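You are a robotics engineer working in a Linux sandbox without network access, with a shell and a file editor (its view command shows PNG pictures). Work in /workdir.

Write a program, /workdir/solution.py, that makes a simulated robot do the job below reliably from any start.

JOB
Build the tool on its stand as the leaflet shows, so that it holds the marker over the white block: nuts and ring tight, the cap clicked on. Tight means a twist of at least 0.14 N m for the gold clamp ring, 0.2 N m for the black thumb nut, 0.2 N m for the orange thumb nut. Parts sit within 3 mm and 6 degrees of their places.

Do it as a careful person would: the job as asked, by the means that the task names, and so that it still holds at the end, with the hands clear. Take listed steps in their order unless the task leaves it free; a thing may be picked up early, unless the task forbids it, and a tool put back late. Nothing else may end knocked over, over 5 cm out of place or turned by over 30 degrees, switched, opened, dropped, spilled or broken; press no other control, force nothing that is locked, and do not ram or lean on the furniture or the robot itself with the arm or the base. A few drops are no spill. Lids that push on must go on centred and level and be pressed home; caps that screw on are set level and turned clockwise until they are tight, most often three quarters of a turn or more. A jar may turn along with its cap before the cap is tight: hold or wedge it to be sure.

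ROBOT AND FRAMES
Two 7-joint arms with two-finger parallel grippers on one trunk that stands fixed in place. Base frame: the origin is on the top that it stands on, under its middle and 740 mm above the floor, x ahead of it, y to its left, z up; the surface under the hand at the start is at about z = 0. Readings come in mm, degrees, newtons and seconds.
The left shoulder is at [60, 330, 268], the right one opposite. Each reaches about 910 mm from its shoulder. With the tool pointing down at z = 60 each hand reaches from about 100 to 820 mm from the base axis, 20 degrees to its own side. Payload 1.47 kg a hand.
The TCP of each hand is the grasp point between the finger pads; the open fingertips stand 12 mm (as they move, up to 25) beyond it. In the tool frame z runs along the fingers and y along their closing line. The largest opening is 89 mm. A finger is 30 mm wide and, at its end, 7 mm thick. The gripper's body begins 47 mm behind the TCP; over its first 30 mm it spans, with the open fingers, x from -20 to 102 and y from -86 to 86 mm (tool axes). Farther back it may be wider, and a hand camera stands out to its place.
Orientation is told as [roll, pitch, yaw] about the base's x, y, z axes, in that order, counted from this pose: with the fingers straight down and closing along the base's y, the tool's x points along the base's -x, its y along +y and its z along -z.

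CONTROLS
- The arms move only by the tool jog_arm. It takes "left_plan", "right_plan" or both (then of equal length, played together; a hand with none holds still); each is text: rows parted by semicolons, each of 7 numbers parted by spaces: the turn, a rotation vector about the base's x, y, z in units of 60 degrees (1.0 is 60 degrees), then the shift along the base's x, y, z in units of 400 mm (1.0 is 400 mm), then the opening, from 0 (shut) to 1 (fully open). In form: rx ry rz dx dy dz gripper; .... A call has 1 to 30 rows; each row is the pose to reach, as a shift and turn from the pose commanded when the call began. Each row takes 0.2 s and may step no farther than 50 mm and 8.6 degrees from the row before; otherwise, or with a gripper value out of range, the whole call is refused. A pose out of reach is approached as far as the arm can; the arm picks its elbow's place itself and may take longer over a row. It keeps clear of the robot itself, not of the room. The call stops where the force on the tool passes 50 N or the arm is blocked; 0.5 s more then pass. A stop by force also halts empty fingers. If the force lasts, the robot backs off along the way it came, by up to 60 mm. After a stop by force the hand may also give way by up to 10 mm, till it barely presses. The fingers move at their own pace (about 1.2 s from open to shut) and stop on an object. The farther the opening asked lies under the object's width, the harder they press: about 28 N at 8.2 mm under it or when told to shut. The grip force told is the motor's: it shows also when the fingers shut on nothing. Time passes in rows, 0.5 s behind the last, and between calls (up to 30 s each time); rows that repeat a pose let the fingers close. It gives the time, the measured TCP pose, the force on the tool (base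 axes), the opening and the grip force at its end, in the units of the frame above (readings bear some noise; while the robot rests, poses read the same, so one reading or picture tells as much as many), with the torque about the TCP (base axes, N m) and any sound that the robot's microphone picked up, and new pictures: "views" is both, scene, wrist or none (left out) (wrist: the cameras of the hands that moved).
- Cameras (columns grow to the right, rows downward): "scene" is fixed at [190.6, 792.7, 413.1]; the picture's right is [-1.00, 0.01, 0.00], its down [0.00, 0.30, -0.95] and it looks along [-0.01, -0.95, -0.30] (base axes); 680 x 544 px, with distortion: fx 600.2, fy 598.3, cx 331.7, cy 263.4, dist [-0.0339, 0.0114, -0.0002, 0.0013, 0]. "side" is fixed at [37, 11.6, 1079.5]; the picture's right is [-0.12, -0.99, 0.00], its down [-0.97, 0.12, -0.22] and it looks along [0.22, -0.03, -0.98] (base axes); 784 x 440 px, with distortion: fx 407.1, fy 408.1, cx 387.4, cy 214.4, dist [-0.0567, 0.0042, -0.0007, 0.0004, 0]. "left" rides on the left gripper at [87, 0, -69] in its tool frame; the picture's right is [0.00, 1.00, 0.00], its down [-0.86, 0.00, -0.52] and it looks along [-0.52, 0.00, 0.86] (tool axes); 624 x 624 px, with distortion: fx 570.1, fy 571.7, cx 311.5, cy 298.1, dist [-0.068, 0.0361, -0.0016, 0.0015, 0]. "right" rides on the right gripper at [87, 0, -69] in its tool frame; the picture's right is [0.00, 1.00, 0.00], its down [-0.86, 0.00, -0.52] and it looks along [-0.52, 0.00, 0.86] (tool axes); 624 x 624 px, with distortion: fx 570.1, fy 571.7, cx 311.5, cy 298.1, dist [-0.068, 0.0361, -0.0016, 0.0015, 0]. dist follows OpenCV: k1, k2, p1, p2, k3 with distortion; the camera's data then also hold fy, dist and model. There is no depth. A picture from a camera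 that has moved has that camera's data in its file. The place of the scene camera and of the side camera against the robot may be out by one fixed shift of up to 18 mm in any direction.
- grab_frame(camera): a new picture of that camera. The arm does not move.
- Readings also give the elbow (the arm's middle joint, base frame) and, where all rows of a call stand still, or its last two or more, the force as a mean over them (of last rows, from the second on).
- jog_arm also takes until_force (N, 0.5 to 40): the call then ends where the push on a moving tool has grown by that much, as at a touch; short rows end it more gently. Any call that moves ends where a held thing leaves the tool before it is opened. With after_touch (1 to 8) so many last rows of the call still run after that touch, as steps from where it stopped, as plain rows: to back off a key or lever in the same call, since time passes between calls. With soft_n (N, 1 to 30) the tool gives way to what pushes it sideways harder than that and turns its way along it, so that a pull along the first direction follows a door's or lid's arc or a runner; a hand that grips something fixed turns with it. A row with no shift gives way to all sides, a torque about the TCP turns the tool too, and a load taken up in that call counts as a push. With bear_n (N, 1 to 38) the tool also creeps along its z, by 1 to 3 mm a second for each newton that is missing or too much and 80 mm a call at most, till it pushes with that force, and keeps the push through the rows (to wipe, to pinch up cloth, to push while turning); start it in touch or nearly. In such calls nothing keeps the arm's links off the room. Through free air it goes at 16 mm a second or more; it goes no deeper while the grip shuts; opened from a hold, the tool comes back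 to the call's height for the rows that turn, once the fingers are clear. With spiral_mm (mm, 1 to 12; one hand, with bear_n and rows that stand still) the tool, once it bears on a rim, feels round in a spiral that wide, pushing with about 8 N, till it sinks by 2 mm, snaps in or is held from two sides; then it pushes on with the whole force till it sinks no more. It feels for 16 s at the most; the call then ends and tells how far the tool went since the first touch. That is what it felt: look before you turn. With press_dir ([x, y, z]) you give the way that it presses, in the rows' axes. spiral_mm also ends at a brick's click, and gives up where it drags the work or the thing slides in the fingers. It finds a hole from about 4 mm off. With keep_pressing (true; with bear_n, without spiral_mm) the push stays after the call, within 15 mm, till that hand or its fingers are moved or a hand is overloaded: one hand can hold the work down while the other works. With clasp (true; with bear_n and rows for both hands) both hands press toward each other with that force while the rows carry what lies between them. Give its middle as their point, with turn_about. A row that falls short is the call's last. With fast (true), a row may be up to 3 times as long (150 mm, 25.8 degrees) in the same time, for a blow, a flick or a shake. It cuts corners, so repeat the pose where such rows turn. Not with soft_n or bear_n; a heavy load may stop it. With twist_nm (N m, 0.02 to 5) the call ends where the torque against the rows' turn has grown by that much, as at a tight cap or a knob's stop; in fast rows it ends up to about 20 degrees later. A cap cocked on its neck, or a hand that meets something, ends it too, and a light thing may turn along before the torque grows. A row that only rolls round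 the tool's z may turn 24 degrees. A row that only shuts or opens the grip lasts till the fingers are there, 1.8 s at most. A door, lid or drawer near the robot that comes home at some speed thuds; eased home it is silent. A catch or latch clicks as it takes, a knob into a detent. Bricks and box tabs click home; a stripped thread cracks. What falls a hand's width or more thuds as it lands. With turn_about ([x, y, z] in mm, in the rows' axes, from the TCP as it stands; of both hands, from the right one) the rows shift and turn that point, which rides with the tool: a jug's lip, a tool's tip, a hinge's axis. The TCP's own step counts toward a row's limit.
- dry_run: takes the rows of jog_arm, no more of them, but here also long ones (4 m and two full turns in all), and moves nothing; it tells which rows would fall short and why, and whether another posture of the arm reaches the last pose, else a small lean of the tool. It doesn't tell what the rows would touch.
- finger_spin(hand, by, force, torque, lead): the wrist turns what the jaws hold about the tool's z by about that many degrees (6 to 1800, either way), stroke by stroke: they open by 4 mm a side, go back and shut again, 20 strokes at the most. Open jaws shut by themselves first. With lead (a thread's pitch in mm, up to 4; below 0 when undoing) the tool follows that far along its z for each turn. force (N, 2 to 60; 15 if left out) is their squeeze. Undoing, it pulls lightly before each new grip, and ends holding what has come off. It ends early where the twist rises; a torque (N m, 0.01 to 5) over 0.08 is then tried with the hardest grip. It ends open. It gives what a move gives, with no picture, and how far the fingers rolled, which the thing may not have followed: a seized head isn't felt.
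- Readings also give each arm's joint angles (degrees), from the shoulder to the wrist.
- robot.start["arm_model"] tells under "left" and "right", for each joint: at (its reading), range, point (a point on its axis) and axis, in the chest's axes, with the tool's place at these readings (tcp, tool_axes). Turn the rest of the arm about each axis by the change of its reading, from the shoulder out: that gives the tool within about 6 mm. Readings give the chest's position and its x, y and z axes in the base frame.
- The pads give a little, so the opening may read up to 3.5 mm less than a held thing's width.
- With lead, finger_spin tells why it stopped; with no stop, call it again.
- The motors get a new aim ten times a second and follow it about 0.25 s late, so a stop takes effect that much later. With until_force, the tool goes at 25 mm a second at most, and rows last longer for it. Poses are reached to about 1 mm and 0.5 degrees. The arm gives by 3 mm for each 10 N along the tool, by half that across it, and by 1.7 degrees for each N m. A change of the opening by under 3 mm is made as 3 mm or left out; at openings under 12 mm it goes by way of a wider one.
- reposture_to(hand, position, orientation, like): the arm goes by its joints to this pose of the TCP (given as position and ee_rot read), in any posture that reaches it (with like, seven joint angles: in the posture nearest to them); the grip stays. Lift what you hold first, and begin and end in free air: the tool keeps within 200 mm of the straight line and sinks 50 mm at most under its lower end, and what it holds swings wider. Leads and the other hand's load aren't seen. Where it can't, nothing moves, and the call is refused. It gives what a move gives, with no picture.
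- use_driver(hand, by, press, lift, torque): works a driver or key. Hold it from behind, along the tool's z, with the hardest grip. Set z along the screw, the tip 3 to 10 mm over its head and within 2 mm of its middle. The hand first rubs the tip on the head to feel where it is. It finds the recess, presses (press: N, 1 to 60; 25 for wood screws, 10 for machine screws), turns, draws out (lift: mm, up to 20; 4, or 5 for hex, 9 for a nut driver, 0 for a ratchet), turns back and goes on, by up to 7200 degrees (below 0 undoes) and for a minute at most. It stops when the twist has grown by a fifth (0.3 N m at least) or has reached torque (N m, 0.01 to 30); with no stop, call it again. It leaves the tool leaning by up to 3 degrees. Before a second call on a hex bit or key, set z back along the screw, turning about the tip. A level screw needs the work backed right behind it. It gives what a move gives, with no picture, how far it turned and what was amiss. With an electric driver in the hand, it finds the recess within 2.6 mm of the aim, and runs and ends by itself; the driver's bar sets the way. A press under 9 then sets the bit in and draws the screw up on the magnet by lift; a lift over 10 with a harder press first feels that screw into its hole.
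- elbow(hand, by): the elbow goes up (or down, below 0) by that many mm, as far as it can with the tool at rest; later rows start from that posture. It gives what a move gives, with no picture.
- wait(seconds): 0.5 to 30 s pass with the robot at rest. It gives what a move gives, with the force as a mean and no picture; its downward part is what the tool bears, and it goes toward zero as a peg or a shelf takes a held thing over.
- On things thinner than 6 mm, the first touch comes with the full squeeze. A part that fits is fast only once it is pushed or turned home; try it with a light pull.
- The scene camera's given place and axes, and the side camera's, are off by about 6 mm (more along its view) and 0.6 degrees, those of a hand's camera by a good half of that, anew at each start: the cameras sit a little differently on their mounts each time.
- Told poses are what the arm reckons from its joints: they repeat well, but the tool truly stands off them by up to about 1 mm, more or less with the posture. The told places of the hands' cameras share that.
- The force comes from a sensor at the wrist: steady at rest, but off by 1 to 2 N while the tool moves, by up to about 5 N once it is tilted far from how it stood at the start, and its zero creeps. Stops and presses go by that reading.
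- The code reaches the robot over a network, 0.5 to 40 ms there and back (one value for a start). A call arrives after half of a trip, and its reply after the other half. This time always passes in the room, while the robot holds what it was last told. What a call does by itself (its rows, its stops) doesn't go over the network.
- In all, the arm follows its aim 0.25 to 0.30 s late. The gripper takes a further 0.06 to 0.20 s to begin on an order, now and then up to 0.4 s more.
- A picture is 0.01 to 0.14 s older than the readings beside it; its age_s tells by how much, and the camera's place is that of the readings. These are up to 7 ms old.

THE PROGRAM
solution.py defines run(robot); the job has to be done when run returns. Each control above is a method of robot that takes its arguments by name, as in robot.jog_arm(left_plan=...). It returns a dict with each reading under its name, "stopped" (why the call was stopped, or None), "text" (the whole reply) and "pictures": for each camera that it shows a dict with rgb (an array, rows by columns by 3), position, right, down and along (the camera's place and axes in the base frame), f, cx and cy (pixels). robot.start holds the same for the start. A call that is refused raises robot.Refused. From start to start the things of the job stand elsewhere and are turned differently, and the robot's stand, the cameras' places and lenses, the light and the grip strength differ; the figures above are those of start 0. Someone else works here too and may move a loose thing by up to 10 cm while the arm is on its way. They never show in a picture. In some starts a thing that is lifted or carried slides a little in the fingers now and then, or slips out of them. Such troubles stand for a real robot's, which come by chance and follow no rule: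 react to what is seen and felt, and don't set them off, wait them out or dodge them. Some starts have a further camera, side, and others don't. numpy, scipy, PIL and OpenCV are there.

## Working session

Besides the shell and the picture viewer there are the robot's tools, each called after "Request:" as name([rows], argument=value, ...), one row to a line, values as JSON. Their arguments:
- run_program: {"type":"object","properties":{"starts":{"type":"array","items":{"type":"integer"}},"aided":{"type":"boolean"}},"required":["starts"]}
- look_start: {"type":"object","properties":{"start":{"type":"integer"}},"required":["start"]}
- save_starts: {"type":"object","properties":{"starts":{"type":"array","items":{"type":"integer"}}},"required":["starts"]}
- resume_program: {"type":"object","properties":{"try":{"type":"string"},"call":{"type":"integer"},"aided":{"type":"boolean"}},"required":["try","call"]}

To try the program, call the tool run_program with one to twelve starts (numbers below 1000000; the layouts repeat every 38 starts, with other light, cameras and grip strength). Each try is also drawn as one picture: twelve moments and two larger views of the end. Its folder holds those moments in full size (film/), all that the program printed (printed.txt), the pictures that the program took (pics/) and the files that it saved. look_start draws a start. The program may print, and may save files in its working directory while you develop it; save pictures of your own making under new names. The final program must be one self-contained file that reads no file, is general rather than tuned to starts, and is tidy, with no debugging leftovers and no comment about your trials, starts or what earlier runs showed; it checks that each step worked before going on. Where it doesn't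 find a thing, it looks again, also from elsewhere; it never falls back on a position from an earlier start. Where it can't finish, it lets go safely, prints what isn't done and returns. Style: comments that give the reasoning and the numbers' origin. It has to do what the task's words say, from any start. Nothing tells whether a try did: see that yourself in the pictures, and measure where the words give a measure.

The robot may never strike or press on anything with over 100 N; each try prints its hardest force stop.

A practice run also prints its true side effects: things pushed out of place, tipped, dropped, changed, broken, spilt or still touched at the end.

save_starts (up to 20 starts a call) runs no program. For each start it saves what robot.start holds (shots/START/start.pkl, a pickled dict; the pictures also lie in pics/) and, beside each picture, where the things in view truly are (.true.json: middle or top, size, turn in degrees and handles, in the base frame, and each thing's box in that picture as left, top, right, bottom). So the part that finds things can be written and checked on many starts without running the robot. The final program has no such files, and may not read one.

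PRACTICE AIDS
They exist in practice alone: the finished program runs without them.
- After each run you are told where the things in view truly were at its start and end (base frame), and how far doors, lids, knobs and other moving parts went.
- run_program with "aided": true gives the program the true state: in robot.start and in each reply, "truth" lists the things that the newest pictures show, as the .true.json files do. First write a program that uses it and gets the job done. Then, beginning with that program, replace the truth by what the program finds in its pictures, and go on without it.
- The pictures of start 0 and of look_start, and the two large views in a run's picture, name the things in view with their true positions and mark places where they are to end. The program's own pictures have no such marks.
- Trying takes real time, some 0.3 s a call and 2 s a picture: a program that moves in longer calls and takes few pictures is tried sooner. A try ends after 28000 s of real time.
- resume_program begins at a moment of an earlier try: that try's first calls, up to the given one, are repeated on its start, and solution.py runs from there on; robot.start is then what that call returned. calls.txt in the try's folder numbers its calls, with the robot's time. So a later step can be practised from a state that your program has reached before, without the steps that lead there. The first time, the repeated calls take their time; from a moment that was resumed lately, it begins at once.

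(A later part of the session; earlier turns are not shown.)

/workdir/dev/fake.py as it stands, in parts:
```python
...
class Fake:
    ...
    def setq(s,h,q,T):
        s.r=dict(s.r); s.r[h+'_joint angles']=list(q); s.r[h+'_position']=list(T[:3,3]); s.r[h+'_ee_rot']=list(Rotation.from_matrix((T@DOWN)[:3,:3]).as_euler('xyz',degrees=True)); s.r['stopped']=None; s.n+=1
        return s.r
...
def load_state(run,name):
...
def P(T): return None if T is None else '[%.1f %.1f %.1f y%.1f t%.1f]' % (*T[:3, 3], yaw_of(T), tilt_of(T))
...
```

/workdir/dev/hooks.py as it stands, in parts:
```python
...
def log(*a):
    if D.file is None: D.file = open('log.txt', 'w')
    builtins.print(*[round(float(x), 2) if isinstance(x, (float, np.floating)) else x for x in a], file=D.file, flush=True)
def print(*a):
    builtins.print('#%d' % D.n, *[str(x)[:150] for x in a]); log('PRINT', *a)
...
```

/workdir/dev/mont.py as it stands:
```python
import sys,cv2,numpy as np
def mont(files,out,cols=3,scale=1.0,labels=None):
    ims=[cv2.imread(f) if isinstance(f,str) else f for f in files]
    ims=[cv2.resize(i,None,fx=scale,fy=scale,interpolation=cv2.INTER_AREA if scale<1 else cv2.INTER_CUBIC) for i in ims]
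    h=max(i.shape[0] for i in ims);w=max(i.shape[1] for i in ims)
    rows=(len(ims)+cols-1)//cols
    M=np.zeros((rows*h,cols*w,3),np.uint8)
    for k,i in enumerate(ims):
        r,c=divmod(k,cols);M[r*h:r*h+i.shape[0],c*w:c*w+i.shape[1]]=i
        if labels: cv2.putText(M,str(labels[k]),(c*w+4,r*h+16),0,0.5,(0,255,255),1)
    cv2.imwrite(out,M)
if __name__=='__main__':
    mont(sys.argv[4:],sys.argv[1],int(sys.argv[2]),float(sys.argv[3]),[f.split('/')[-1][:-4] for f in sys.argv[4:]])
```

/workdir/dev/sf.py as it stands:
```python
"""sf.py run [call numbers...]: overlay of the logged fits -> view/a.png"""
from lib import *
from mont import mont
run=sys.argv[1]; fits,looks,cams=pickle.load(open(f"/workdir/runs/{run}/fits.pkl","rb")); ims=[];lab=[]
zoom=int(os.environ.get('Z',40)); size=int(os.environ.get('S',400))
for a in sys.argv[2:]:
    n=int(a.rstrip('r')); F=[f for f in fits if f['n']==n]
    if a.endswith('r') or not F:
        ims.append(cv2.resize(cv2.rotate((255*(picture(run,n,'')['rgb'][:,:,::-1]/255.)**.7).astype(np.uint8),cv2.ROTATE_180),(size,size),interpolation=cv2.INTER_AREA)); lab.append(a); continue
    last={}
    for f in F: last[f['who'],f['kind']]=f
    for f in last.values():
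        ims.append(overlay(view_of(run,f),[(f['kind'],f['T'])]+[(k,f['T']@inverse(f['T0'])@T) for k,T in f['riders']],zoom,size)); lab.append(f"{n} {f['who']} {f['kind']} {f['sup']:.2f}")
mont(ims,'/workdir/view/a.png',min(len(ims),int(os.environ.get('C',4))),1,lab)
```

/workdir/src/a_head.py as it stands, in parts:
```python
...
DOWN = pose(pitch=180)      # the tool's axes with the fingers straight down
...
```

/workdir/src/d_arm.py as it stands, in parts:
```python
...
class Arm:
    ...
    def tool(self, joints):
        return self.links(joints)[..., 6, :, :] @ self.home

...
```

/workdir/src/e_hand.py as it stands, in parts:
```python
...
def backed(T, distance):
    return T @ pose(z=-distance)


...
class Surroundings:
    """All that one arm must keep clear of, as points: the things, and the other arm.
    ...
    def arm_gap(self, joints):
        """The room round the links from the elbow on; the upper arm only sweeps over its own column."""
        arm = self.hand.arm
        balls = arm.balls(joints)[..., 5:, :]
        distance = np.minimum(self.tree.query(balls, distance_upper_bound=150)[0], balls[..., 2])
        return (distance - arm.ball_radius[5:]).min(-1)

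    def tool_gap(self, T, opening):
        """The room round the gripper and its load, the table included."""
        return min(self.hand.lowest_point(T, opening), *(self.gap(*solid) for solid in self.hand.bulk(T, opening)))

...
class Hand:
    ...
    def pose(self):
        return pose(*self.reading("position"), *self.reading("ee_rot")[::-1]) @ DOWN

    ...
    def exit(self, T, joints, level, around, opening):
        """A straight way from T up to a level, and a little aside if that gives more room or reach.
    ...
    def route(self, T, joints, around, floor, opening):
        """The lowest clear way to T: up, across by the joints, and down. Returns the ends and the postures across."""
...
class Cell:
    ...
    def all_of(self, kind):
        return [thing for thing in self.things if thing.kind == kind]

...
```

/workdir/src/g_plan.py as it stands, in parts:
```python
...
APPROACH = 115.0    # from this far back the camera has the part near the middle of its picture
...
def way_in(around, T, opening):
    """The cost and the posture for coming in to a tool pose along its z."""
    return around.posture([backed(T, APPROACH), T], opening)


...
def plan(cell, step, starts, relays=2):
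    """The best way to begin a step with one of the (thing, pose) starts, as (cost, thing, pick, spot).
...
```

```bash
cd /workdir; cat > dev/l.sh <<'E'
#!/bin/bash
# l.sh run from to [grep -v pattern]: compact log between two call numbers
awk "/#$2 /{f=1} /#$3 /{f=0} f" /workdir/runs/$1/log.txt | grep -v "genexpr${4:+\|$4}" | sed 's/head pan,tilt: \[[^]]*\]//; s/, /,/g; s/stopped in row/STOP/; s/(left hand): //; s/(right hand): //; s/the force on the tool changed by as.*/force/; s/; the commanded pose.*//' | ( [ -z "$M" ] && sed 's/ M \[[^]]*\]//' || cat ) | ( [ -z "$Q" ] && sed 's/ q [-0-9,]*//' || cat ) | cut -c1-${W:-200}
E
chmod +x dev/l.sh; Q=1 dev/l.sh 042_start72 716 740
```

```text
  #716 look right
    fit measure_work stand sup 0.65 d [-0.    0.65 -0.  ] [-0.    0.    0.01]
    fit measure_work body sup 0.84 d [-0.18 -0.47 -0.  ] [ 0.04 -0.04  0.01]
    fit measure_work body sup 0.84 d [ 1.3  -0.46 -0.  ] [ 0.04 -0.04  0.02]
    fit measure_work body sup 0.85 d [-1.66 -0.48  0.  ] [ 0.04 -0.03  0.01]
    polish sits spring 0.77 [305.4 87.9 140.6 y-90.0 t0.2] -> [305.5 89.8 140.6 y-90.0 t0.2]
STEP 12 plate at call 716
  PLAN plate cost 1.9 (0.3s) left pick 1.7 pitch 0 graze False open 64 thing [130.1 101.2 0.0 y-74.5 t0.0] spot None
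  #717 t1320/1547 rep r 1  [436.5,-415.5,394.5] [1.6,0.6,142.1] F [0.3,0.3,-1.0] w 18.4 0.0 q -19,-16,6,106,0,90,25
  #718 t1323/1549 rep r 1  [83.0,-599.0,460.3] [-0.1,0.0,165.1] F [-0.2,0.1,-0.7] w 18.4 0.1 q -81,-33,-2,108,-1,105,-68
  #719 t1325/1549 jog l 2  [83.9,599.1,460.2] [0.1,-0.1,-164.8] F [-0.3,1.2,0.8] w 64.0 0.0 q -81,-33,-2,108,-1,105,-68
  #720 t1327/1551 rep l 1  [305.8,481.6,357.6] [0.1,-0.1,164.8] F [0.0,1.2,0.9] w 64.0 0.0 q -28,-36,-3,128,-2,89,-45
  #721 t1328/1552 rep l 1  [320.0,230.7,248.9] [0.0,-0.2,135.1] F [-0.3,1.1,0.8] w 64.0 0.2 q 21,-40,-0,148,-0,72,-24
  #722 t1330/1553 rep l 1  [130.7,101.5,141.1] [-0.2,0.1,105.5] F [-0.5,1.1,0.6] w 64.0 0.0 q 72,-44,2,168,1,56,-2
  #723 look left
    fit relocate plate sup 0.99 d [-1.51 -0.4   0.  ] [-0.   -0.   -0.01]
  #724 t1332/1555 jog l 4  [129.1,101.9,38.1] [-0.1,0.0,105.6] F [-0.1,1.5,0.6] w 64.0 0.0 q 71,-21,3,175,2,26,-3
  #725 look left
    fit relocate plate sup 0.99 d [-0.3   0.16  0.  ] [-0. -0. -0.]
  #726 t1332/1556 jog l 2  [129.0,101.7,38.2] [-0.1,0.1,105.6] F [-0.1,1.2,0.7] w 64.0 0.0 q 71,-21,3,175,2,26,-3
  #727 t1334/1557 jog l 3 {'until_force': 8} [128.7,100.9,26.2] [-0.1,0.1,105.6] F [-0.7,0.9,1.2] w 64.0 0.1 q 71,-17,3,175,2,21,-2
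  #728 t1336/1558 jog l 2  [128.6,101.2,26.0] [-0.1,0.1,105.6] F [-0.3,1.0,1.3] w 48.0 25.0 q 71,-17,3,175,2,21,-2
  #729 look left
    fit take plate sup 0.98 d [ 0.11 -0.32 -0.  ] [0.   0.   0.06]
    fit take plate sup 0.98 d [-0.04  0.    0.04] [ 0.02 -0.1  -0.01]
  #730 t1338/1561 jog l 6  [129.3,101.7,140.9] [-0.1,0.1,105.6] F [-0.1,0.9,0.5] w 48.0 24.4 q 72,-44,2,168,1,56,-2
 > install plate
  #731 t1339/1563 jog l 3  [130.0,101.9,180.9] [-0.1,0.1,105.6] F [0.1,0.7,0.9] w 48.0 24.4 q 71,-48,2,163,1,64,-2
  #732 t1341/1564 rep l 1  [278.1,96.1,256.4] [0.2,0.3,91.3] F [-0.2,1.0,0.5] w 16.4 1.1 q 46,-31,0,141,0,70,-42 heard: thud stopped the held thing left the tool
PRINT the plate slipped out of the fingers
 > recover
 > find plate
  #733 t1344/1566 jog l 2  [277.6,96.0,256.3] [0.2,0.3,91.2] F [-0.4,0.8,0.6] w 88.4 0.1 q 47,-31,0,141,0,70,-42 heard: thud
  #734 t1345/1567 rep l 1  [278.3,16.0,214.6] [-0.1,-0.5,90.1] F [-0.4,1.0,0.6] w 88.4 0.1 q 54,-16,2,135,0,61,-35
  #735 look left
  #736 t1347/1569 rep l 1  [199.3,96.1,214.9] [-0.1,-0.2,0.0] F [0.3,0.9,0.8] w 88.4 0.1 q 60,-40,-0,154,-0,67,-120
  #737 look left
  #738 t1348/1570 jog l 3  [199.2,96.4,254.6] [-0.1,-0.2,0.1] F [-0.5,1.2,0.8] w 88.4 0.1 q 60,-42,-0,148,-0,74,-120
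  #739 t1354/1573 rep l 1  [278.5,174.6,254.5] [0.0,-0.1,-90.0] F [0.2,0.8,0.8] w 88.4 0.1 q 32,-42,3,148,2,74,124
```

```bash
cd /workdir; Q=1 W=260 dev/l.sh 042_start53 560 645 "    fit"
```

```text
  #560 t1026/1270 jog r 2  [330.2,-424.2,62.6] [-0.2,-0.1,-107.3] F [0.1,0.1,-0.3] w 10.5 26.0 q -17,-16,-3,165,-2,31,-91
  #561 t1028/1271 jog r 6  [330.1,-424.2,177.5] [-0.2,-0.1,-107.3] F [0.1,0.3,-0.6] w 10.5 25.6 q -18,-34,-1,156,-1,58,-91
 > install spring
  #562 t1033/1275 rep r 1  [257.7,-167.6,278.1] [-0.3,0.1,120.1] F [0.0,0.0,-0.5] w 10.5 26.1 q 36,-46,2,146,1,79,98
  #563 look right
 > lower spring
  #564 t1034/1278 jog r 2  [257.6,-168.2,237.9] [-0.3,0.1,119.9] F [0.0,0.3,-0.4] w 10.5 26.0 q 36,-46,3,152,2,73,98
  #565 t1038/1281 jog r 11 {'until_force': 6} [258.0,-168.0,192.2] [-0.3,0.1,119.9] F [0.1,0.4,-0.3] w 10.5 25.3 q 37,-44,3,159,2,64,98
  #566 t1039/1282 jog r 2  [258.0,-168.0,192.2] [-0.3,0.1,119.9] F [0.0,0.2,-0.3] w 18.4 0.1 q 37,-44,3,159,2,64,98
  #567 t1041/1283 jog r 6  [257.8,-168.2,297.7] [-0.3,0.1,119.9] F [0.3,0.2,-0.2] w 18.4 0.1 q 36,-45,2,143,1,82,98
 > check spring
  #568 look right
    polish sits spring 0.78 [255.5 -162.9 140.6 y-89.8 t0.2] -> [255.4 -162.3 140.6 y-89.8 t0.2]
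STEP 12 plate at call 568
  PLAN plate cost 11.5 (1.3s) right pick 7.2 pitch -15 graze False open 60 thing [2.2 -217.1 0.0 y-158.2 t0.0] spot [320.0 166.0 0.0 y150.0 t0.0]
  #569 t1044/1290 jog r 2  [257.7,-168.2,297.4] [-0.3,0.1,119.9] F [0.2,0.4,-0.6] w 59.5 0.2 q 36,-45,2,143,1,82,98
  #570 t1048/1292 rep r 1  [-9.6,-187.4,139.3] [-0.1,-15.1,-68.1] F [0.1,0.6,0.5] w 59.5 0.1 q 58,-75,52,165,40,96,-42
  #571 look right
  #572 t1050/1294 jog r 4  [-2.8,-211.3,43.8] [-0.2,-15.2,-68.3] F [0.1,0.4,0.4] w 59.5 0.0 q 138,-43,-34,181,-26,56,21
  #573 look right
  #574 t1051/1296 jog r 2  [-2.7,-211.2,43.9] [-0.1,-15.1,-68.3] F [0.1,0.3,0.5] w 59.5 0.0 q 138,-43,-34,181,-26,56,21
  #575 t1053/1296 jog r 4 {'until_force': 8} [-1.6,-215.0,28.9] [-0.2,-15.2,-68.3] F [0.2,0.5,0.5] w 59.5 0.0 q 149,-44,-53,181,-42,56,31
  #576 t1055/1298 jog r 2  [-1.6,-214.7,29.1] [-0.1,-15.1,-68.3] F [0.5,-0.2,4.3] w 43.9 25.6 q 149,-44,-52,181,-42,56,31
  #577 look right
  #578 t1057/1300 jog r 6  [-12.4,-187.7,139.8] [-0.2,-15.1,-68.3] F [0.3,0.3,0.0] w 43.9 25.6 q 154,-59,-38,167,-26,82,31
 > set_down
PRINT no clear way for the right hand
 > recover
 > set_down
  #579 t1061/1308 rep r 1  [-7.2,-205.0,201.7] [-1.5,-7.7,-67.1] F [0.1,0.3,-0.3] w 43.9 26.0 q 103,-68,9,166,9,90,-7
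  #580 t1063/1309 rep r 1  [-11.9,-186.2,139.4] [-0.1,-15.4,-68.6] F [0.3,0.4,0.3] w 43.9 26.3 q 58,-74,52,164,40,96,-40
  #581 look right
  #582 t1064/1312 jog r 3  [-5.1,-204.7,73.4] [0.0,-15.2,-68.5] F [0.0,0.4,0.1] w 43.9 25.6 q 91,-49,33,177,27,66,-16
  #583 t1069/1315 jog r 10 {'until_force': 6} [-1.0,-214.8,35.6] [0.0,-15.1,-68.6] F [0.1,0.4,0.0] w 43.9 26.1 q 146,-45,-47,181,-38,57,29
  #584 t1071/1317 jog r 12 {'until_force': 3} [-0.9,-214.3,28.9] [0.0,-15.1,-68.6] F [0.0,0.3,0.7] w 43.9 25.1 q 147,-43,-51,181,-40,55,30 STOP 9 force
  #585 t1072/1318 jog r 2  [-0.9,-214.3,28.9] [0.0,-15.1,-68.6] F [0.2,0.3,0.5] w 59.8 0.1 q 147,-43,-51,181,-40,55,30
  #586 t1074/1318 jog r 6  [-11.4,-187.2,140.3] [0.0,-15.1,-68.5] F [0.2,0.4,0.2] w 59.8 0.1 q 152,-58,-37,167,-25,82,30
  PLAN plate cost 14.4 (1.7s) right pick 10.1 pitch -15 graze False open 60 thing [0.0 -216.9 -0.0 y-158.3 t0.0] spot [320.0 166.0 0.0 y150.0 t0.0]
  #587 t1077/1322 rep r 1  [-7.6,-204.9,201.1] [-1.6,-7.7,-67.2] F [0.3,0.4,0.0] w 59.8 0.0 q 103,-68,9,166,9,90,-7
  #588 t1079/1323 rep r 1  [-11.2,-186.8,140.5] [0.1,-15.2,-68.2] F [0.2,0.0,0.5] w 59.8 0.0 q 59,-75,52,164,40,96,-41
  #589 look right
  #590 t1081/1325 jog r 4  [-1.7,-211.8,45.0] [0.0,-15.1,-68.3] F [0.2,0.2,0.4] w 59.8 0.1 q 139,-44,-35,181,-28,57,22
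  #591 look right
  #592 t1082/1327 jog r 2  [-1.7,-211.7,45.0] [0.0,-15.1,-68.2] F [-0.1,0.4,0.4] w 59.8 0.1 q 138,-44,-35,181,-28,57,22
  #593 t1084/1328 jog r 4 {'until_force': 8} [-0.2,-215.1,29.1] [0.0,-15.2,-68.3] F [0.5,0.3,0.2] w 59.8 0.1 q 149,-44,-53,181,-42,56,31
  #594 t1086/1329 jog r 2  [-0.2,-214.9,29.3] [0.0,-15.2,-68.3] F [0.2,0.4,0.8] w 43.9 25.6 q 149,-45,-53,181,-42,56,31
  #595 look right
  #596 t1088/1332 jog r 6  [-11.0,-187.4,140.6] [0.0,-15.2,-68.3] F [0.1,0.1,0.1] w 43.9 25.7 q 154,-60,-38,167,-26,83,32
 > set_down
PRINT no clear way for the right hand
 > recover
 > set_down
  #597 t1092/1337 rep r 1  [-6.2,-205.9,203.5] [-1.2,-7.8,-67.4] F [0.2,0.2,-0.4] w 43.9 25.2 q 103,-68,9,165,8,91,-7
  #598 t1093/1339 rep r 1  [-10.6,-187.0,140.2] [-0.2,-15.1,-68.6] F [0.3,0.4,0.2] w 43.9 25.0 q 58,-75,52,165,40,96,-41
  #599 look right
  #600 t1095/1341 jog r 3  [-4.0,-205.4,74.0] [0.1,-15.2,-68.7] F [0.4,0.2,0.3] w 43.9 24.9 q 91,-50,33,178,26,66,-16
  #601 t1098/1344 jog r 11 {'until_force': 6} [-0.4,-215.1,35.2] [0.1,-15.3,-68.7] F [0.2,0.3,0.2] w 43.9 25.3 q 146,-45,-48,181,-39,58,29
  #602 t1101/1346 jog r 11 {'until_force': 3} [0.2,-214.8,29.2] [0.1,-15.2,-68.7] F [0.3,0.7,1.4] w 43.9 25.1 q 147,-44,-51,181,-41,56,30 STOP 8 force
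  #603 t1102/1347 jog r 2  [0.2,-214.7,29.2] [0.1,-15.2,-68.7] F [0.2,0.4,0.7] w 59.8 0.1 q 147,-44,-51,181,-41,56,30
  #604 t1104/1348 jog r 6  [-11.2,-187.3,140.1] [0.0,-15.1,-68.7] F [0.4,0.4,0.5] w 59.8 0.0 q 153,-59,-38,167,-26,82,31
  PLAN plate cost 17.5 (1.3s) right pick 13.2 pitch -15 graze False open 60 thing [1.0 -216.9 -0.0 y-158.5 t0.0] spot [320.0 166.0 0.0 y150.0 t0.0]
  #605 t1107/1352 rep r 1  [-6.3,-205.1,201.8] [-1.4,-7.5,-67.6] F [0.4,0.4,0.1] w 59.8 0.1 q 103,-69,9,166,9,91,-7
  #606 t1108/1353 rep r 1  [-9.8,-186.5,140.1] [0.0,-15.0,-68.4] F [0.5,0.3,0.4] w 59.8 0.0 q 58,-75,52,165,40,96,-41
  #607 look right
  #608 t1111/1356 jog r 4  [-0.6,-211.4,44.3] [-0.1,-15.0,-68.5] F [0.2,0.5,0.4] w 59.8 0.1 q 138,-44,-35,181,-27,56,22
  #609 look right
  #610 t1112/1358 jog r 2  [-1.1,-211.0,44.3] [-0.1,-14.9,-68.4] F [0.3,0.5,0.3] w 59.8 0.1 q 138,-44,-35,181,-27,56,22
  #611 t1114/1359 jog r 4 {'until_force': 8} [0.2,-214.6,29.4] [-0.1,-15.0,-68.4] F [0.1,0.2,0.5] w 59.8 0.1 q 148,-45,-53,181,-43,57,31
  #612 t1115/1360 jog r 2  [0.1,-214.8,29.5] [-0.1,-15.0,-68.4] F [0.5,0.2,0.7] w 43.9 25.5 q 148,-45,-53,181,-43,57,31
  #613 look right
  #614 t1117/1363 jog r 6  [-11.0,-187.1,140.8] [-0.1,-15.0,-68.4] F [0.3,0.4,0.3] w 43.9 25.7 q 154,-60,-38,167,-26,83,32
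 > set_down
PRINT no clear way for the right hand
 > recover
 > set_down
  #615 t1121/1369 rep r 1  [-5.4,-205.9,203.4] [-1.4,-7.6,-67.2] F [0.3,0.5,-0.3] w 43.9 25.6 q 103,-69,8,166,8,91,-7
  #616 t1123/1370 rep r 1  [-10.2,-186.8,141.4] [-0.3,-14.8,-68.5] F [0.3,0.3,0.2] w 43.9 25.5 q 58,-75,51,165,40,96,-41
  #617 look right
  #618 t1125/1373 jog r 3  [-4.2,-204.6,74.1] [0.0,-15.1,-68.6] F [0.1,0.4,0.1] w 43.9 25.8 q 91,-50,33,177,26,66,-16
  #619 t1129/1376 jog r 11 {'until_force': 6} [-0.2,-214.6,35.3] [-0.1,-15.1,-68.6] F [0.2,0.2,0.0] w 43.9 25.7 q 146,-46,-49,181,-40,58,30
  #620 t1131/1377 jog r 11 {'until_force': 3} [-0.7,-214.0,29.5] [-0.1,-15.1,-68.7] F [0.4,0.0,1.0] w 43.9 25.9 q 148,-44,-52,181,-41,56,30 STOP 8 force
  #621 t1132/1378 jog r 2  [-0.7,-214.0,29.4] [-0.1,-15.1,-68.7] F [0.2,0.4,0.3] w 59.8 0.1 q 148,-44,-52,181,-41,56,30
  #622 t1134/1379 jog r 6  [-11.2,-187.1,139.9] [-0.1,-15.1,-68.6] F [0.3,0.1,0.0] w 59.8 0.0 q 153,-59,-38,167,-26,82,31
  PLAN plate cost 17.6 (2.0s) right pick 13.3 pitch 45 graze False open 64 thing [0.1 -216.4 -0.0 y-158.6 t0.0] spot [320.0 166.0 0.0 y-60.0 t0.0]
  #623 t1137/1382 jog r 2  [-11.1,-187.0,139.8] [-0.1,-15.1,-68.7] F [0.3,0.3,0.3] w 63.9 0.1 q 153,-59,-38,167,-26,82,31
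  #624 t1138/1383 rep r 1  [-36.4,-180.6,173.1] [22.9,16.1,-117.0] F [2.6,0.4,0.1] w 63.9 0.1 q 142,-42,4,161,-16,82,90
  #625 t1140/1384 rep r 1  [-84.3,-248.8,139.0] [0.3,45.0,-158.2] F [3.5,1.0,-0.1] w 63.9 0.2 q 134,-24,43,155,-7,82,150
  #626 t1141/1385 jog r 2  [-83.7,-248.9,110.8] [0.5,45.0,-158.2] F [3.4,1.0,-0.1] w 63.9 0.2 q 132,-19,45,157,-8,77,154
  #627 look right
  #628 t1143/1387 jog r 4  [-30.3,-228.6,54.3] [0.5,45.1,-158.2] F [3.4,0.9,-0.2] w 63.9 0.1 q 126,-15,46,168,-14,62,157 right hand out of reach,approached as far as the arm can: row 3 (row 3: the arm would meet the robot's body; short by 12.0 mm and 0.0 degre
PRINT the right hand did not get through: out of reach
 > recover
  #629 t1144/1387 jog r 2  [-30.6,-228.7,54.4] [0.4,45.0,-158.2] F [3.5,0.9,-0.1] w 63.9 0.1 q 126,-15,46,168,-14,62,157
  #630 t1145/1388 jog r 5  [-83.8,-249.5,110.4] [0.4,44.9,-158.2] F [3.5,1.0,-0.2] w 63.9 0.1 q 132,-19,46,157,-8,76,154
  PLAN plate cost 19.7 (2.0s) right pick 15.4 pitch -40 graze False open 64 thing [0.0 -216.6 -0.0 y-158.7 t0.0] spot [320.0 166.0 0.0 y-60.0 t0.0]
  #631 t1148/1392 jog r 2  [-84.3,-249.7,138.8] [0.0,44.6,-158.5] F [3.3,1.0,-0.4] w 63.9 0.2 q 133,-25,44,156,-6,82,149
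  #632 t1152/1394 rep r 1  [-75.2,-245.5,139.5] [-0.2,-40.2,21.5] F [2.8,0.8,-0.1] w 63.9 0.1 q 159,-26,15,159,-13,82,-25
  #633 t1153/1394 jog r 2  [-75.3,-246.1,118.3] [-0.1,-40.1,21.4] F [3.1,0.8,-0.1] w 63.9 0.1 q 155,-23,20,161,-12,77,-24
  #634 look right
  #635 t1154/1396 jog r 4  [-30.7,-228.7,60.5] [-0.2,-40.2,21.4] F [3.1,0.7,-0.1] w 63.9 0.2 q 150,-20,19,171,-18,63,-22 right hand out of reach,approached as far as the arm can: row 3 (row 3: the arm would meet the robot's body; short by 18.0 mm and 0.0 degre
PRINT the right hand did not get through: out of reach
 > recover
  #636 t1155/1397 jog r 2  [-30.7,-228.6,60.5] [-0.1,-40.2,21.4] F [3.0,0.9,0.2] w 63.9 0.0 q 150,-20,19,171,-18,63,-22
  #637 t1156/1398 jog r 4  [-75.6,-246.3,118.2] [-0.1,-40.1,21.4] F [3.0,1.0,-0.2] w 63.9 0.0 q 155,-23,19,161,-12,77,-24
  PLAN plate cost 20.4 (1.6s) right pick 16.1 pitch 45 graze False open 64 thing [-0.1 -217.4 -0.0 y-158.7 t0.0] spot [320.0 166.0 0.0 y-60.0 t0.0]
  #638 t1158/1400 jog r 2  [-75.6,-246.6,139.9] [0.2,-39.9,21.2] F [3.1,1.1,-0.2] w 63.9 0.0 q 155,-27,19,159,-11,81,-26
  #639 t1163/1403 rep r 1  [-84.4,-249.7,139.6] [0.1,45.2,-158.7] F [3.4,0.8,-0.2] w 63.9 0.2 q 130,-26,47,155,-5,82,148
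  #640 t1164/1403 jog r 2  [-84.1,-249.6,110.8] [0.2,45.3,-158.6] F [3.5,0.7,0.0] w 63.9 0.0 q 127,-20,50,157,-7,76,153
  #641 look right
  #642 t1165/1405 jog r 4  [-30.3,-228.6,53.5] [0.2,45.3,-158.6] F [3.0,0.9,0.1] w 63.9 0.1 q 123,-16,49,168,-13,62,156 right hand out of reach,approached as far as the arm can: row 3 (row 3: the arm would meet the robot's body; short by 12.0 mm and 0.0 degree
PRINT the right hand did not get through: out of reach
 > recover
  #643 t1166/1405 jog r 2  [-30.6,-228.6,53.6] [0.2,45.2,-158.6] F [3.3,0.9,0.1] w 63.9 0.0 q 124,-16,49,168,-13,62,156
  #644 t1167/1406 jog r 5  [-84.3,-249.9,111.9] [-0.1,45.0,-158.6] F [3.4,1.0,-0.2] w 63.9 0.0 q 128,-20,50,157,-6,76,152
  PLAN plate cost 20.4 (2.3s) right pick 16.1 pitch -15 graze False open 60 thing [0.2 -216.7 -0.0 y-158.7 t0.0] spot [320.0 166.0 0.0 y150.0 t0.0]
```

```bash
cd /workdir; cat > dev/t37.py <<'E'
from fake import *
import time
cell,steps=load_state('042_start53','12'); step=steps[12]
cost,thing,pick,spot=plan(cell,step,[(t,t.pose) for t in cell.all_of('plate')])
h=pick.hand; print(h.side,pick.pitch,P(spot))
T0=pose(-12.4,-187.7,139.8,-68.3,-15.1,-0.2)@DOWN
cell.readings=cell.robot.setq('right',[154,-59,-38,167,-26,82,31],T0); cell.readings['right_grip_width']=44; h.aim=h.pose
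h.load,h.hold,h.held,h.pick,h.opening=thing,pick.hold,44,pick,0
T=backed(spot@inverse(h.hold),APPROACH); q=way_in(Surroundings(h,later=True),spot@inverse(h.hold),60)[1]; print(q)
around=Surroundings(h); arm=h.arm
for level in range(140,620,40):
    ends=h.exit(h.pose,h.joints,level,around,44),h.exit(T,q,level,around,44)
    if None in ends: print(level,[e is None for e in ends]); continue
    (up,over),stops=zip(*ends); path=np.linspace(*stops,20)
    print(level,P(up),stops[0].round(),'arm',around.arm_gap(path).min().round(),'tool',np.array([around.tool_gap(P_,44) for P_ in arm.tool(path)]).round())
try: print(h.route(T,q,around,0,44))
except Trouble as e: print(e)
E
python dev/t37.py; grep -c . /tmp/mc_n2.txt; grep "NONE\|LOOP\|NOROOM\|NOSWING" /tmp/mc_n2.txt | cut -c1-400
```

```text
right -15 [320.0 166.0 0.0 y150.0 t0.0]
[61.27 42.08  1.17 69.22 -0.21 83.7   2.29]
140 [-12.4 -187.7 139.8 y111.7 t164.9] [154. -59. -38. 167. -26.  82.  31.] arm -46.0 tool [43.  7.  0.  5. 13. 18. 15. 26. 21.  1.  0.  0.  0.  0.  0.  0.  0. 18. 44. 60.]
180 [-12.4 -187.7 180.0 y111.7 t164.9] [152. -60. -31. 162. -20.  89.  29.] arm -42.0 tool [39. 12.  0.  4. 16. 16. 11. 17. 17.  0.  0.  0.  0.  0.  0.  0.  0. 12. 41. 60.]
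220 [-12.4 -187.7 220.0 y111.7 t164.9] [152. -60. -28. 156. -16.  95.  29.] arm -45.0 tool [37. 17.  0.  6. 20. 15. 11. 12. 27.  0.  0.  0.  0.  0.  0.  0.  0.  6. 38. 60.]
260 [-12.4 -187.7 260.0 y111.7 t164.9] [153. -59. -25. 150. -14. 100.  29.] arm -48.0 tool [38. 20.  5.  8. 25. 17. 12.  9. 11.  0.  0.  0.  0.  0.  0.  0.  0.  2. 35. 60.]
300 [-12.4 -187.7 300.0 y111.7 t164.9] [153. -57. -23. 143. -11. 106.  29.] arm -18.0 tool [41. 27. 13. 12. 25. 30. 27. 21. 24. 13.  4.  0.  0.  0.  0.  0.  8. 40. 60. 60.]
340 [-12.4 -187.7 340.0 y111.7 t164.9] [154. -55. -21. 135. -10. 111.  29.] arm -24.0 tool [45. 31. 19. 17. 28. 34. 30. 24. 11.  0.  0.  0.  0.  0.  0.  0.  3. 36. 60. 60.]
380 [-12.4 -187.7 380.0 y111.7 t164.9] [155. -52. -20. 127.  -8. 116.  29.] arm -40.0 tool [49. 35. 26. 23. 31. 35. 28. 20. 16.  0.  0.  0.  0.  0.  0.  0.  0.  0. 24. 56.]
420 [-12.4 -187.7 420.0 y111.7 t164.9] [155. -48. -19. 118.  -7. 121.  29.] arm 28.0 tool [53. 42. 36. 36. 42. 56. 52. 51. 38. 18.  7.  9. 19. 19. 21. 28. 47. 60. 60. 60.]
460 [-12.4 -187.7 460.0 y111.7 t164.9] [147. -42. -15. 109.  -4. 126.  23.] arm 10.0 tool [57. 47. 40. 37. 39. 50. 46. 44. 35. 33. 13.  0.  0.  0.  0.  0.  1.  5. 26. 52.]
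500 [True, False]
540 [True, True]
580 [True, True]
no clear way for the right hand
38
N 10 mou r11.6/-30(8s),r4.5 | blo r2.2 | pos l0.1 | pos r0.2 | bod r0.0 | bla l0.6,Tl0.6:180 | bla r8.6/-30(11s),r1.2,Tr1.2:45 | rod r0.5,P0.5 | rod r0.8,P0.5 | car r0.8 | spr r1.0 | spr r1.2 | pla NONE(0s) | ora r4.5,Tr0.7:180 | mar r0.6,P0.0 | rin r1.2,Tr0.8:60 | cap r0.8,P0.0
```

```bash
cd /workdir; grep -n "STEP" runs/042_start44/log.txt | cut -c1-80; W=200 dev/l.sh 042_start44 617 660
```

```text
84:STEP 0 mount at call 39
118:STEP 1 block at call 57
188:STEP 2 post at call 91
225:STEP 3 post at call 112
258:STEP 4 body at call 129
290:STEP 5 black nut at call 145
381:STEP 6 black nut at call 213
607:STEP 7 rod at call 409
642:STEP 8 rod at call 430
798:STEP 9 carriage at call 555
1001:STEP 10 spring at call 671
1030:STEP 11 spring at call 685
1059:STEP 12 plate at call 699
1099:STEP 13 orange nut at call 717
1193:STEP 14 marker at call 784
  #617 look right
    leads [(0.27,[180.0,-270.0,28.0],3),(0.23,[170.0,-235.0,28.0],3),(0.17,[-55.0,-80.0,5.0],1),(0.14,[145.0,-285.0,45.0],3),(0.12,[-55.0,-140.0,5.0],1),(0.12,[-55.0,-45.0,5.0],1)]
    best_pose carriage [ 179.72 -269.67   28.  ] 0.59 [158.9 -272.4 3.3 y-132.5 t5.9]
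    polish settle carriage 0.51 [160.1 -271.0 0.0 y-132.5 t0.0] -> [160.3 -269.9 0.0 y-133.2 t0.0]
  FOUND carriage [160.3 -269.9 0.0 y-133.2 t0.0] middle [ 160.41 -269.83   18.  ] 
  PLAN carriage cost 7.9 (1.6s) right pick 3.2 pitch -30 graze False open 64 thing [160.3 -269.9 0.0 y-133.2 t0.0] spot [259.9 -164.8 0.0 y-120.0 t0.0]
  #618 t1051/1393 jog r 2  [188.0,-268.1,247.0] [0.0,20.0,60.1] F [-0.2,-0.5,0.3] w 63.7 0.0
  #619 t1055/1396 rep r 1  [216.0,-210.5,141.7] [-0.2,-30.1,-133.3] F [-0.3,-0.4,0.0] w 63.7 0.2
  #620 look right
    fit relocate carriage sup 0.53 d [-0.14 -1.01  0.  ] [-0.   -0.    1.05]
    search carriage 30 [(0.41,[-2.3,-0.2]),(0.18,[-14.6,18.2])]
  #621 t1056/1399 jog r 4  [183.3,-245.9,60.7] [0.1,-29.9,-132.3] F [-0.2,-0.4,0.0] w 63.7 0.0
  #622 look right
    fit relocate carriage sup 0.32 d [-0.78 -1.35  0.  ] [ 0.   -0.   -0.11]
    search carriage 30 []
  #623 t1057/1400 jog r 2  [182.9,-246.5,60.8] [0.1,-29.9,-132.3] F [-0.4,-0.2,-0.1] w 63.7 0.0
  #624 t1059/1401 jog r 6 {'until_force': 8} [175.8,-254.0,43.0] [0.1,-29.9,-132.3] F [-0.4,-0.3,0.0] w 63.7 0.1
  #625 t1061/1403 jog r 2  [175.8,-254.0,43.1] [0.1,-29.9,-132.3] F [-0.2,-0.5,0.4] w 48.1 27.4
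  #626 look right
    fit take carriage sup 0.27 d [-0.11  0.06  0.  ] [-0.   -0.   -0.05]
    fit take carriage sup 0.43 d [-0.39 -0.13 -0.06] [ 0.08 -0.96 -0.01]
  #627 t1063/1406 jog r 6  [215.6,-212.5,143.2] [0.1,-29.9,-132.2] F [-0.2,-0.3,-1.2] w 48.1 27.0
 > set_down
  #628 t1064/1407 jog r 2  [215.8,-212.6,157.1] [0.1,-29.9,-132.3] F [-0.3,-0.3,-1.1] w 48.1 27.4
  #629 t1066/1409 rep r 1  [300.8,-92.9,157.3] [0.0,-29.8,-120.2] F [-0.5,-0.4,-1.0] w 48.1 27.8
  #630 t1067/1410 jog r 2  [300.6,-94.0,142.9] [0.0,-29.9,-120.2] F [-0.3,-0.3,-0.8] w 48.1 27.6
  #631 look right
    fit measure_hold carriage sup 0.32 d [ 0.04  0.02 -0.03] [ 0.14 -0.38  0.07]
  #632 t1068/1413 jog r 3  [281.6,-126.6,83.5] [0.0,-29.8,-120.2] F [-0.6,-0.1,-0.8] w 48.1 27.8
  #633 t1071/1415 jog r 11 {'until_force': 6} [272.2,-143.7,49.0] [0.0,-29.9,-120.3] F [-0.3,-0.3,-0.9] w 48.1 27.6
  #634 t1073/1417 jog r 11 {'until_force': 3} [272.2,-143.7,43.1] [0.0,-29.9,-120.3] F [-0.3,-0.2,0.2] w 48.1 27.5 STOP 8 force
  #635 t1074/1418 jog r 2  [272.3,-143.7,43.1] [0.0,-29.9,-120.2] F [-0.4,-0.3,0.1] w 63.7 0.0
  #636 t1076/1419 jog r 6  [300.7,-93.5,143.1] [0.0,-29.9,-120.2] F [-0.3,-0.2,0.1] w 63.7 0.1
  PLAN carriage cost 0.7 (0.1s) left pick 0.0 pitch 0 graze False open 64 thing [259.8 -164.9 0.0 y-120.0 t0.0] spot None
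  #637 t1078/1420 rep r 1  [378.8,-456.0,300.8] [-2.7,-19.6,-160.6] F [0.2,-0.3,0.2] w 63.7 0.1
  #638 t1081/1422 rep r 1  [84.3,-599.1,459.3] [0.1,-0.1,165.2] F [0.3,-0.8,0.4] w 63.7 0.0
  #639 t1083/1423 jog l 2  [83.4,598.9,459.9] [0.0,0.2,-164.7] F [1.0,0.1,-0.8] w 63.7 0.0
  #640 t1085/1424 rep l 1  [376.1,545.3,384.1] [-0.3,0.3,-149.7] F [0.7,0.2,-0.7] w 63.7 0.1
  #641 t1088/1425 rep l 1  [509.5,199.6,279.3] [-0.1,0.2,-135.1] F [1.2,0.5,-0.4] w 63.7 0.1
  #642 t1090/1427 rep l 1  [269.5,-146.3,156.3] [-0.1,-0.1,-120.1] F [1.2,0.3,-0.2] w 63.7 0.1
  #643 look left
    fit relocate carriage sup 0.56 d [1.25 1.65 0.  ] [-0.    0.   -0.37]
    search carriage 30 [(0.56,[1.3,1.6])]
  #644 t1092/1429 jog l 4  [271.8,-145.7,62.4] [-0.1,0.0,-120.1] F [1.1,0.5,-0.5] w 63.7 0.1
  #645 look left
    fit relocate carriage sup 0.43 d [0.1  0.11 0.  ] [-0.    0.    0.15]
    search carriage 30 [(0.42,[0.1,0.1])]
  #646 t1093/1431 jog l 2  [271.7,-145.6,62.2] [-0.1,0.0,-120.1] F [1.0,0.4,-0.5] w 63.7 0.1
  #647 t1095/1432 jog l 6 {'until_force': 8} [272.0,-145.3,40.9] [-0.1,0.0,-120.1] F [0.8,0.2,-0.3] w 63.7 0.0
  #648 t1096/1434 jog l 2  [271.9,-145.2,40.8] [0.0,0.0,-120.1] F [0.9,0.6,0.2] w 48.1 27.3
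  #649 look left
    fit take carriage sup 0.29 d [0.  0.2 0. ] [-0.    0.   -0.06]
    fit take carriage sup 0.46 d [-1.11 -0.05  0.02] [-0.13 -2.08  0.09]
  #650 t1098/1436 jog l 6  [272.1,-145.1,156.6] [-0.1,0.0,-120.1] F [0.8,0.2,-1.6] w 48.1 27.2
 > install carriage
  #651 t1100/1438 rep l 1  [290.2,83.3,266.7] [0.0,-0.1,-89.9] F [0.7,0.2,-1.7] w 48.1 27.9
  #652 look left
    fit measure_hold carriage sup 0.44 d [-0.84 -0.08 -0.03] [ 0.11 -1.18 -0.06]
    fit measure_work stand sup 0.82 d [-0.13  0.45 -0.  ] [ 0.   -0.   -0.07]
    fit measure_work body sup 0.78 d [-0.02 -0.08 -0.  ] [0.   0.02 0.03]
    fit measure_work body sup 0.77 d [ 1.41 -0.09 -0.  ] [0.   0.02 0.09]
    fit measure_work body sup 0.78 d [-1.45 -0.08 -0.  ] [ 0.    0.01 -0.03]
 > lower carriage
  #653 t1101/1441 jog l 2  [290.2,83.4,236.7] [-0.1,1.0,-90.0] F [1.0,0.4,-1.6] w 48.1 28.1
  #654 t1104/1443 jog l 17 {'until_force': 6} [290.1,83.0,225.8] [-0.1,1.0,-90.0] F [0.9,0.5,0.2] w 48.1 27.6 STOP 9 force
  #655 look left
    fit measure_hold carriage sup 0.47 d [-0.06  0.01 -0.02] [-0.   -0.12  0.07]
  #656 t1105/1446 jog l 2  [291.1,83.6,228.5] [0.5,1.4,-90.0] F [0.8,0.2,-1.4] w 48.1 28.0
  #657 t1107/1449 jog l 14 {'until_force': 6} [292.0,84.0,225.5] [0.6,1.4,-90.0] F [1.0,0.5,0.3] w 48.1 27.4 STOP 6 force
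  #658 look left
    fit measure_hold carriage sup 0.48 d [-0.12  0.02 -0.02] [ 0.08 -0.23  0.06]
  #659 t1108/1451 jog l 2  [290.2,84.8,228.1] [-0.3,1.2,-90.3] F [0.9,0.2,-1.5] w 48.1 27.0
```

```bash
cd /workdir; W=170 dev/l.sh 042_start44 659 672; echo ...; W=170 dev/l.sh 042_start44 791 806; S=420 C=3 Z=40 python dev/sf.py 042_start44 643 649 670
```

```text
  #659 t1108/1451 jog l 2  [290.2,84.8,228.1] [-0.3,1.2,-90.3] F [0.9,0.2,-1.5] w 48.1 27.0
  #660 t1110/1454 jog l 14 {'until_force': 6} [291.1,84.6,215.7] [-0.1,1.3,-90.2] F [0.9,1.1,-2.0] w 48.1 27.6 STOP 6 force
  #661 look left
    fit measure_hold carriage sup 0.48 d [-0.    0.01 -0.03] [ 0.1  -0.07  0.07]
  #662 t1112/1458 jog l 4 {'bear_n': 10,'soft_n': 2} [290.7,85.2,209.3] [0.0,1.3,-90.2] F [1.0,2.0,3.2] w 48.1 27.9
  #663 t1113/1460 jog l 2  [290.2,85.4,211.4] [-0.1,1.3,-90.2] F [1.0,1.5,-2.5] w 48.1 27.1
  #664 t1114/1461 jog l 9 {'until_force': 6} [290.2,84.4,208.3] [-0.1,1.1,-90.3] F [0.7,0.1,-1.5] w 48.1 26.8 STOP 1 force
  #665 look left
    fit measure_hold carriage sup 0.59 d [-0.03  0.01 -0.07] [ 0.17 -0.2  -0.1 ]
  #666 t1115/1465 jog l 4 {'bear_n': 10,'soft_n': 2} [290.5,85.1,193.0] [-0.1,1.2,-90.2] F [0.7,0.5,-0.6] w 48.1 27.7
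  #667 t1116/1467 jog l 2  [290.1,84.8,195.6] [-0.1,1.3,-90.3] F [0.6,1.4,-1.9] w 48.1 27.8
  #668 t1120/1473 jog l 9 {'until_force': 6} [290.5,84.1,151.2] [0.1,1.2,-90.2] F [1.2,-0.5,0.0] w 48.1 27.4 STOP 9 force
  #669 t1121/1474 jog l 2  [290.7,85.1,151.1] [0.1,1.2,-90.2] F [0.9,0.5,-0.4] w 55.7 0.0
  #670 t1123/1476 jog l 7  [290.0,85.1,286.7] [0.1,1.1,-90.2] F [0.9,0.1,-0.9] w 55.7 0.0
 > check carriage
  #671 look left
    fit measure_work stand sup 0.80 d [ 0.16  0.2  -0.  ] [ 0.   -0.    0.21]
    fit measure_work body sup 0.75 d [ 0.02 -0.23  0.  ] [-0.01 -0.   -0.11]
    fit measure_work body sup 0.75 d [ 1.42 -0.24  0.  ] [-0.01 -0.01  0.02]
    fit measure_work body sup 0.77 d [-1.37 -0.23  0.  ] [-0.01  0.   -0.22]
    fit sits carriage sup 0.73 d [0.29 0.29 0.03] [ 0.18  0.07 -0.15]
STEP 10 spring at call 671
  PLAN spring cost 1.0 (2.0s) left pick 0.3 pitch 0 graze False open 26 thing [424.4 -112.8 20.0 y-83.1 t0.0] spot None
...
  #791 t1350/1725 jog l 2  [438.3,-222.0,120.4] [0.0,0.0,52.2] F [1.0,0.8,-0.2] w 11.5 27.7
  #792 look left
    fit take marker sup 0.63 d [-0.05  0.39  0.  ] [-0.   -0.    0.02]
    fit take marker sup 0.56 d [ 0.31 -0.01 -0.01] [ 0.11  0.59 -0.02]
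  #793 t1352/1728 jog l 6  [437.6,-222.2,235.3] [0.0,0.0,52.2] F [1.0,0.8,-0.7] w 11.5 27.7
 > install marker
  #794 t1354/1730 rep l 1  [378.3,-107.1,304.4] [-0.4,-0.3,108.0] F [1.1,0.4,-0.2] w 11.5 27.6
  #795 t1356/1731 rep l 1  [290.1,38.9,284.1] [-0.2,0.0,165.2] F [1.4,0.5,-0.5] w 11.5 28.1
  #796 look left
    fit measure_hold marker sup 0.59 d [-0.15 -0.02 -0.01] [-0.05 -0.37  0.  ]
    fit measure_work stand sup 0.62 d [-0.22 -0.22 -0.  ] [ 0.01  0.01 -0.12]
    fit measure_work carriage sup 0.54 d [ 0.13  0.28 -0.  ] [ 0.01 -0.    0.14]
    fit measure_work carriage sup 0.48 d [ 1.45  0.31 -0.  ] [ 0.   -0.   -0.09]
    fit measure_work carriage sup 0.54 d [-1.27  0.25 -0.  ] [ 0.01 -0.    0.22]
 > lower marker
  #797 t1357/1734 jog l 2  [290.2,38.3,254.6] [-0.2,0.0,165.1] F [1.0,0.4,-0.3] w 11.5 27.9
  #798 t1362/1738 jog l 23 {'until_force': 6} [290.6,38.0,200.1] [-0.2,0.0,165.1] F [0.7,0.8,0.8] w 11.5 27.7 STOP 16 force
  #799 look left
    fit measure_hold marker sup 0.35 d [-0.12 -0.11 -0.01] [ 0.16 -0.23 -0.02]
  #800 t1364/1741 jog l 4 {'bear_n': 10,'soft_n': 2} [291.0,37.6,199.7] [-0.2,0.1,165.1] F [-0.6,2.2,10.4] w 11.5 27.7
  #801 t1365/1742 jog l 2  [290.2,39.1,201.8] [-0.2,-0.4,165.1] F [0.9,0.7,-0.5] w 11.5 27.9
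  #802 t1366/1744 jog l 8 {'until_force': 6} [291.2,37.9,200.1] [-0.2,-0.4,165.1] F [0.9,0.8,0.7] w 11.5 27.5 STOP 1 force
  #803 look left
    fit measure_hold marker sup 0.37 d [-0.13 -0.09 -0.01] [ 0.14 -0.26 -0.02]
  #804 t1367/1747 jog l 4 {'bear_n': 10,'soft_n': 2} [291.4,37.4,199.5] [-0.2,-0.2,165.1] F [-0.1,1.9,10.0] w 11.5 28.2
  #805 t1368/1749 jog l 2  [290.5,39.1,201.6] [-0.2,-0.4,165.1] F [1.2,0.5,-0.8] w 11.5 28.0Traceback (most recent call last):
  File "/workdir/dev/sf.py", line 9, in <module>
    ims.append(cv2.resize(cv2.rotate((255*(picture(run,n,'')['rgb'][:,:,::-1]/255.)**.7).astype(np.uint8),cv2.ROTATE_180),(size,size),interpolation=cv2.INTER_AREA)); lab.append(a); continue
                                           ~~~~~~~^^^^^^^^^^
  File "/workdir/dev/lib.py", line 39, in picture
    f=sorted(glob.glob(f'/workdir/runs/{run}/pics/*.json'),key=lambda f:int(os.path.basename(f).split('_')[0]))[looks.index(n)-len(looks)][:-5]
                                                                                                                ~~~~~~~~~~~^^^
ValueError: 670 is not in list
```

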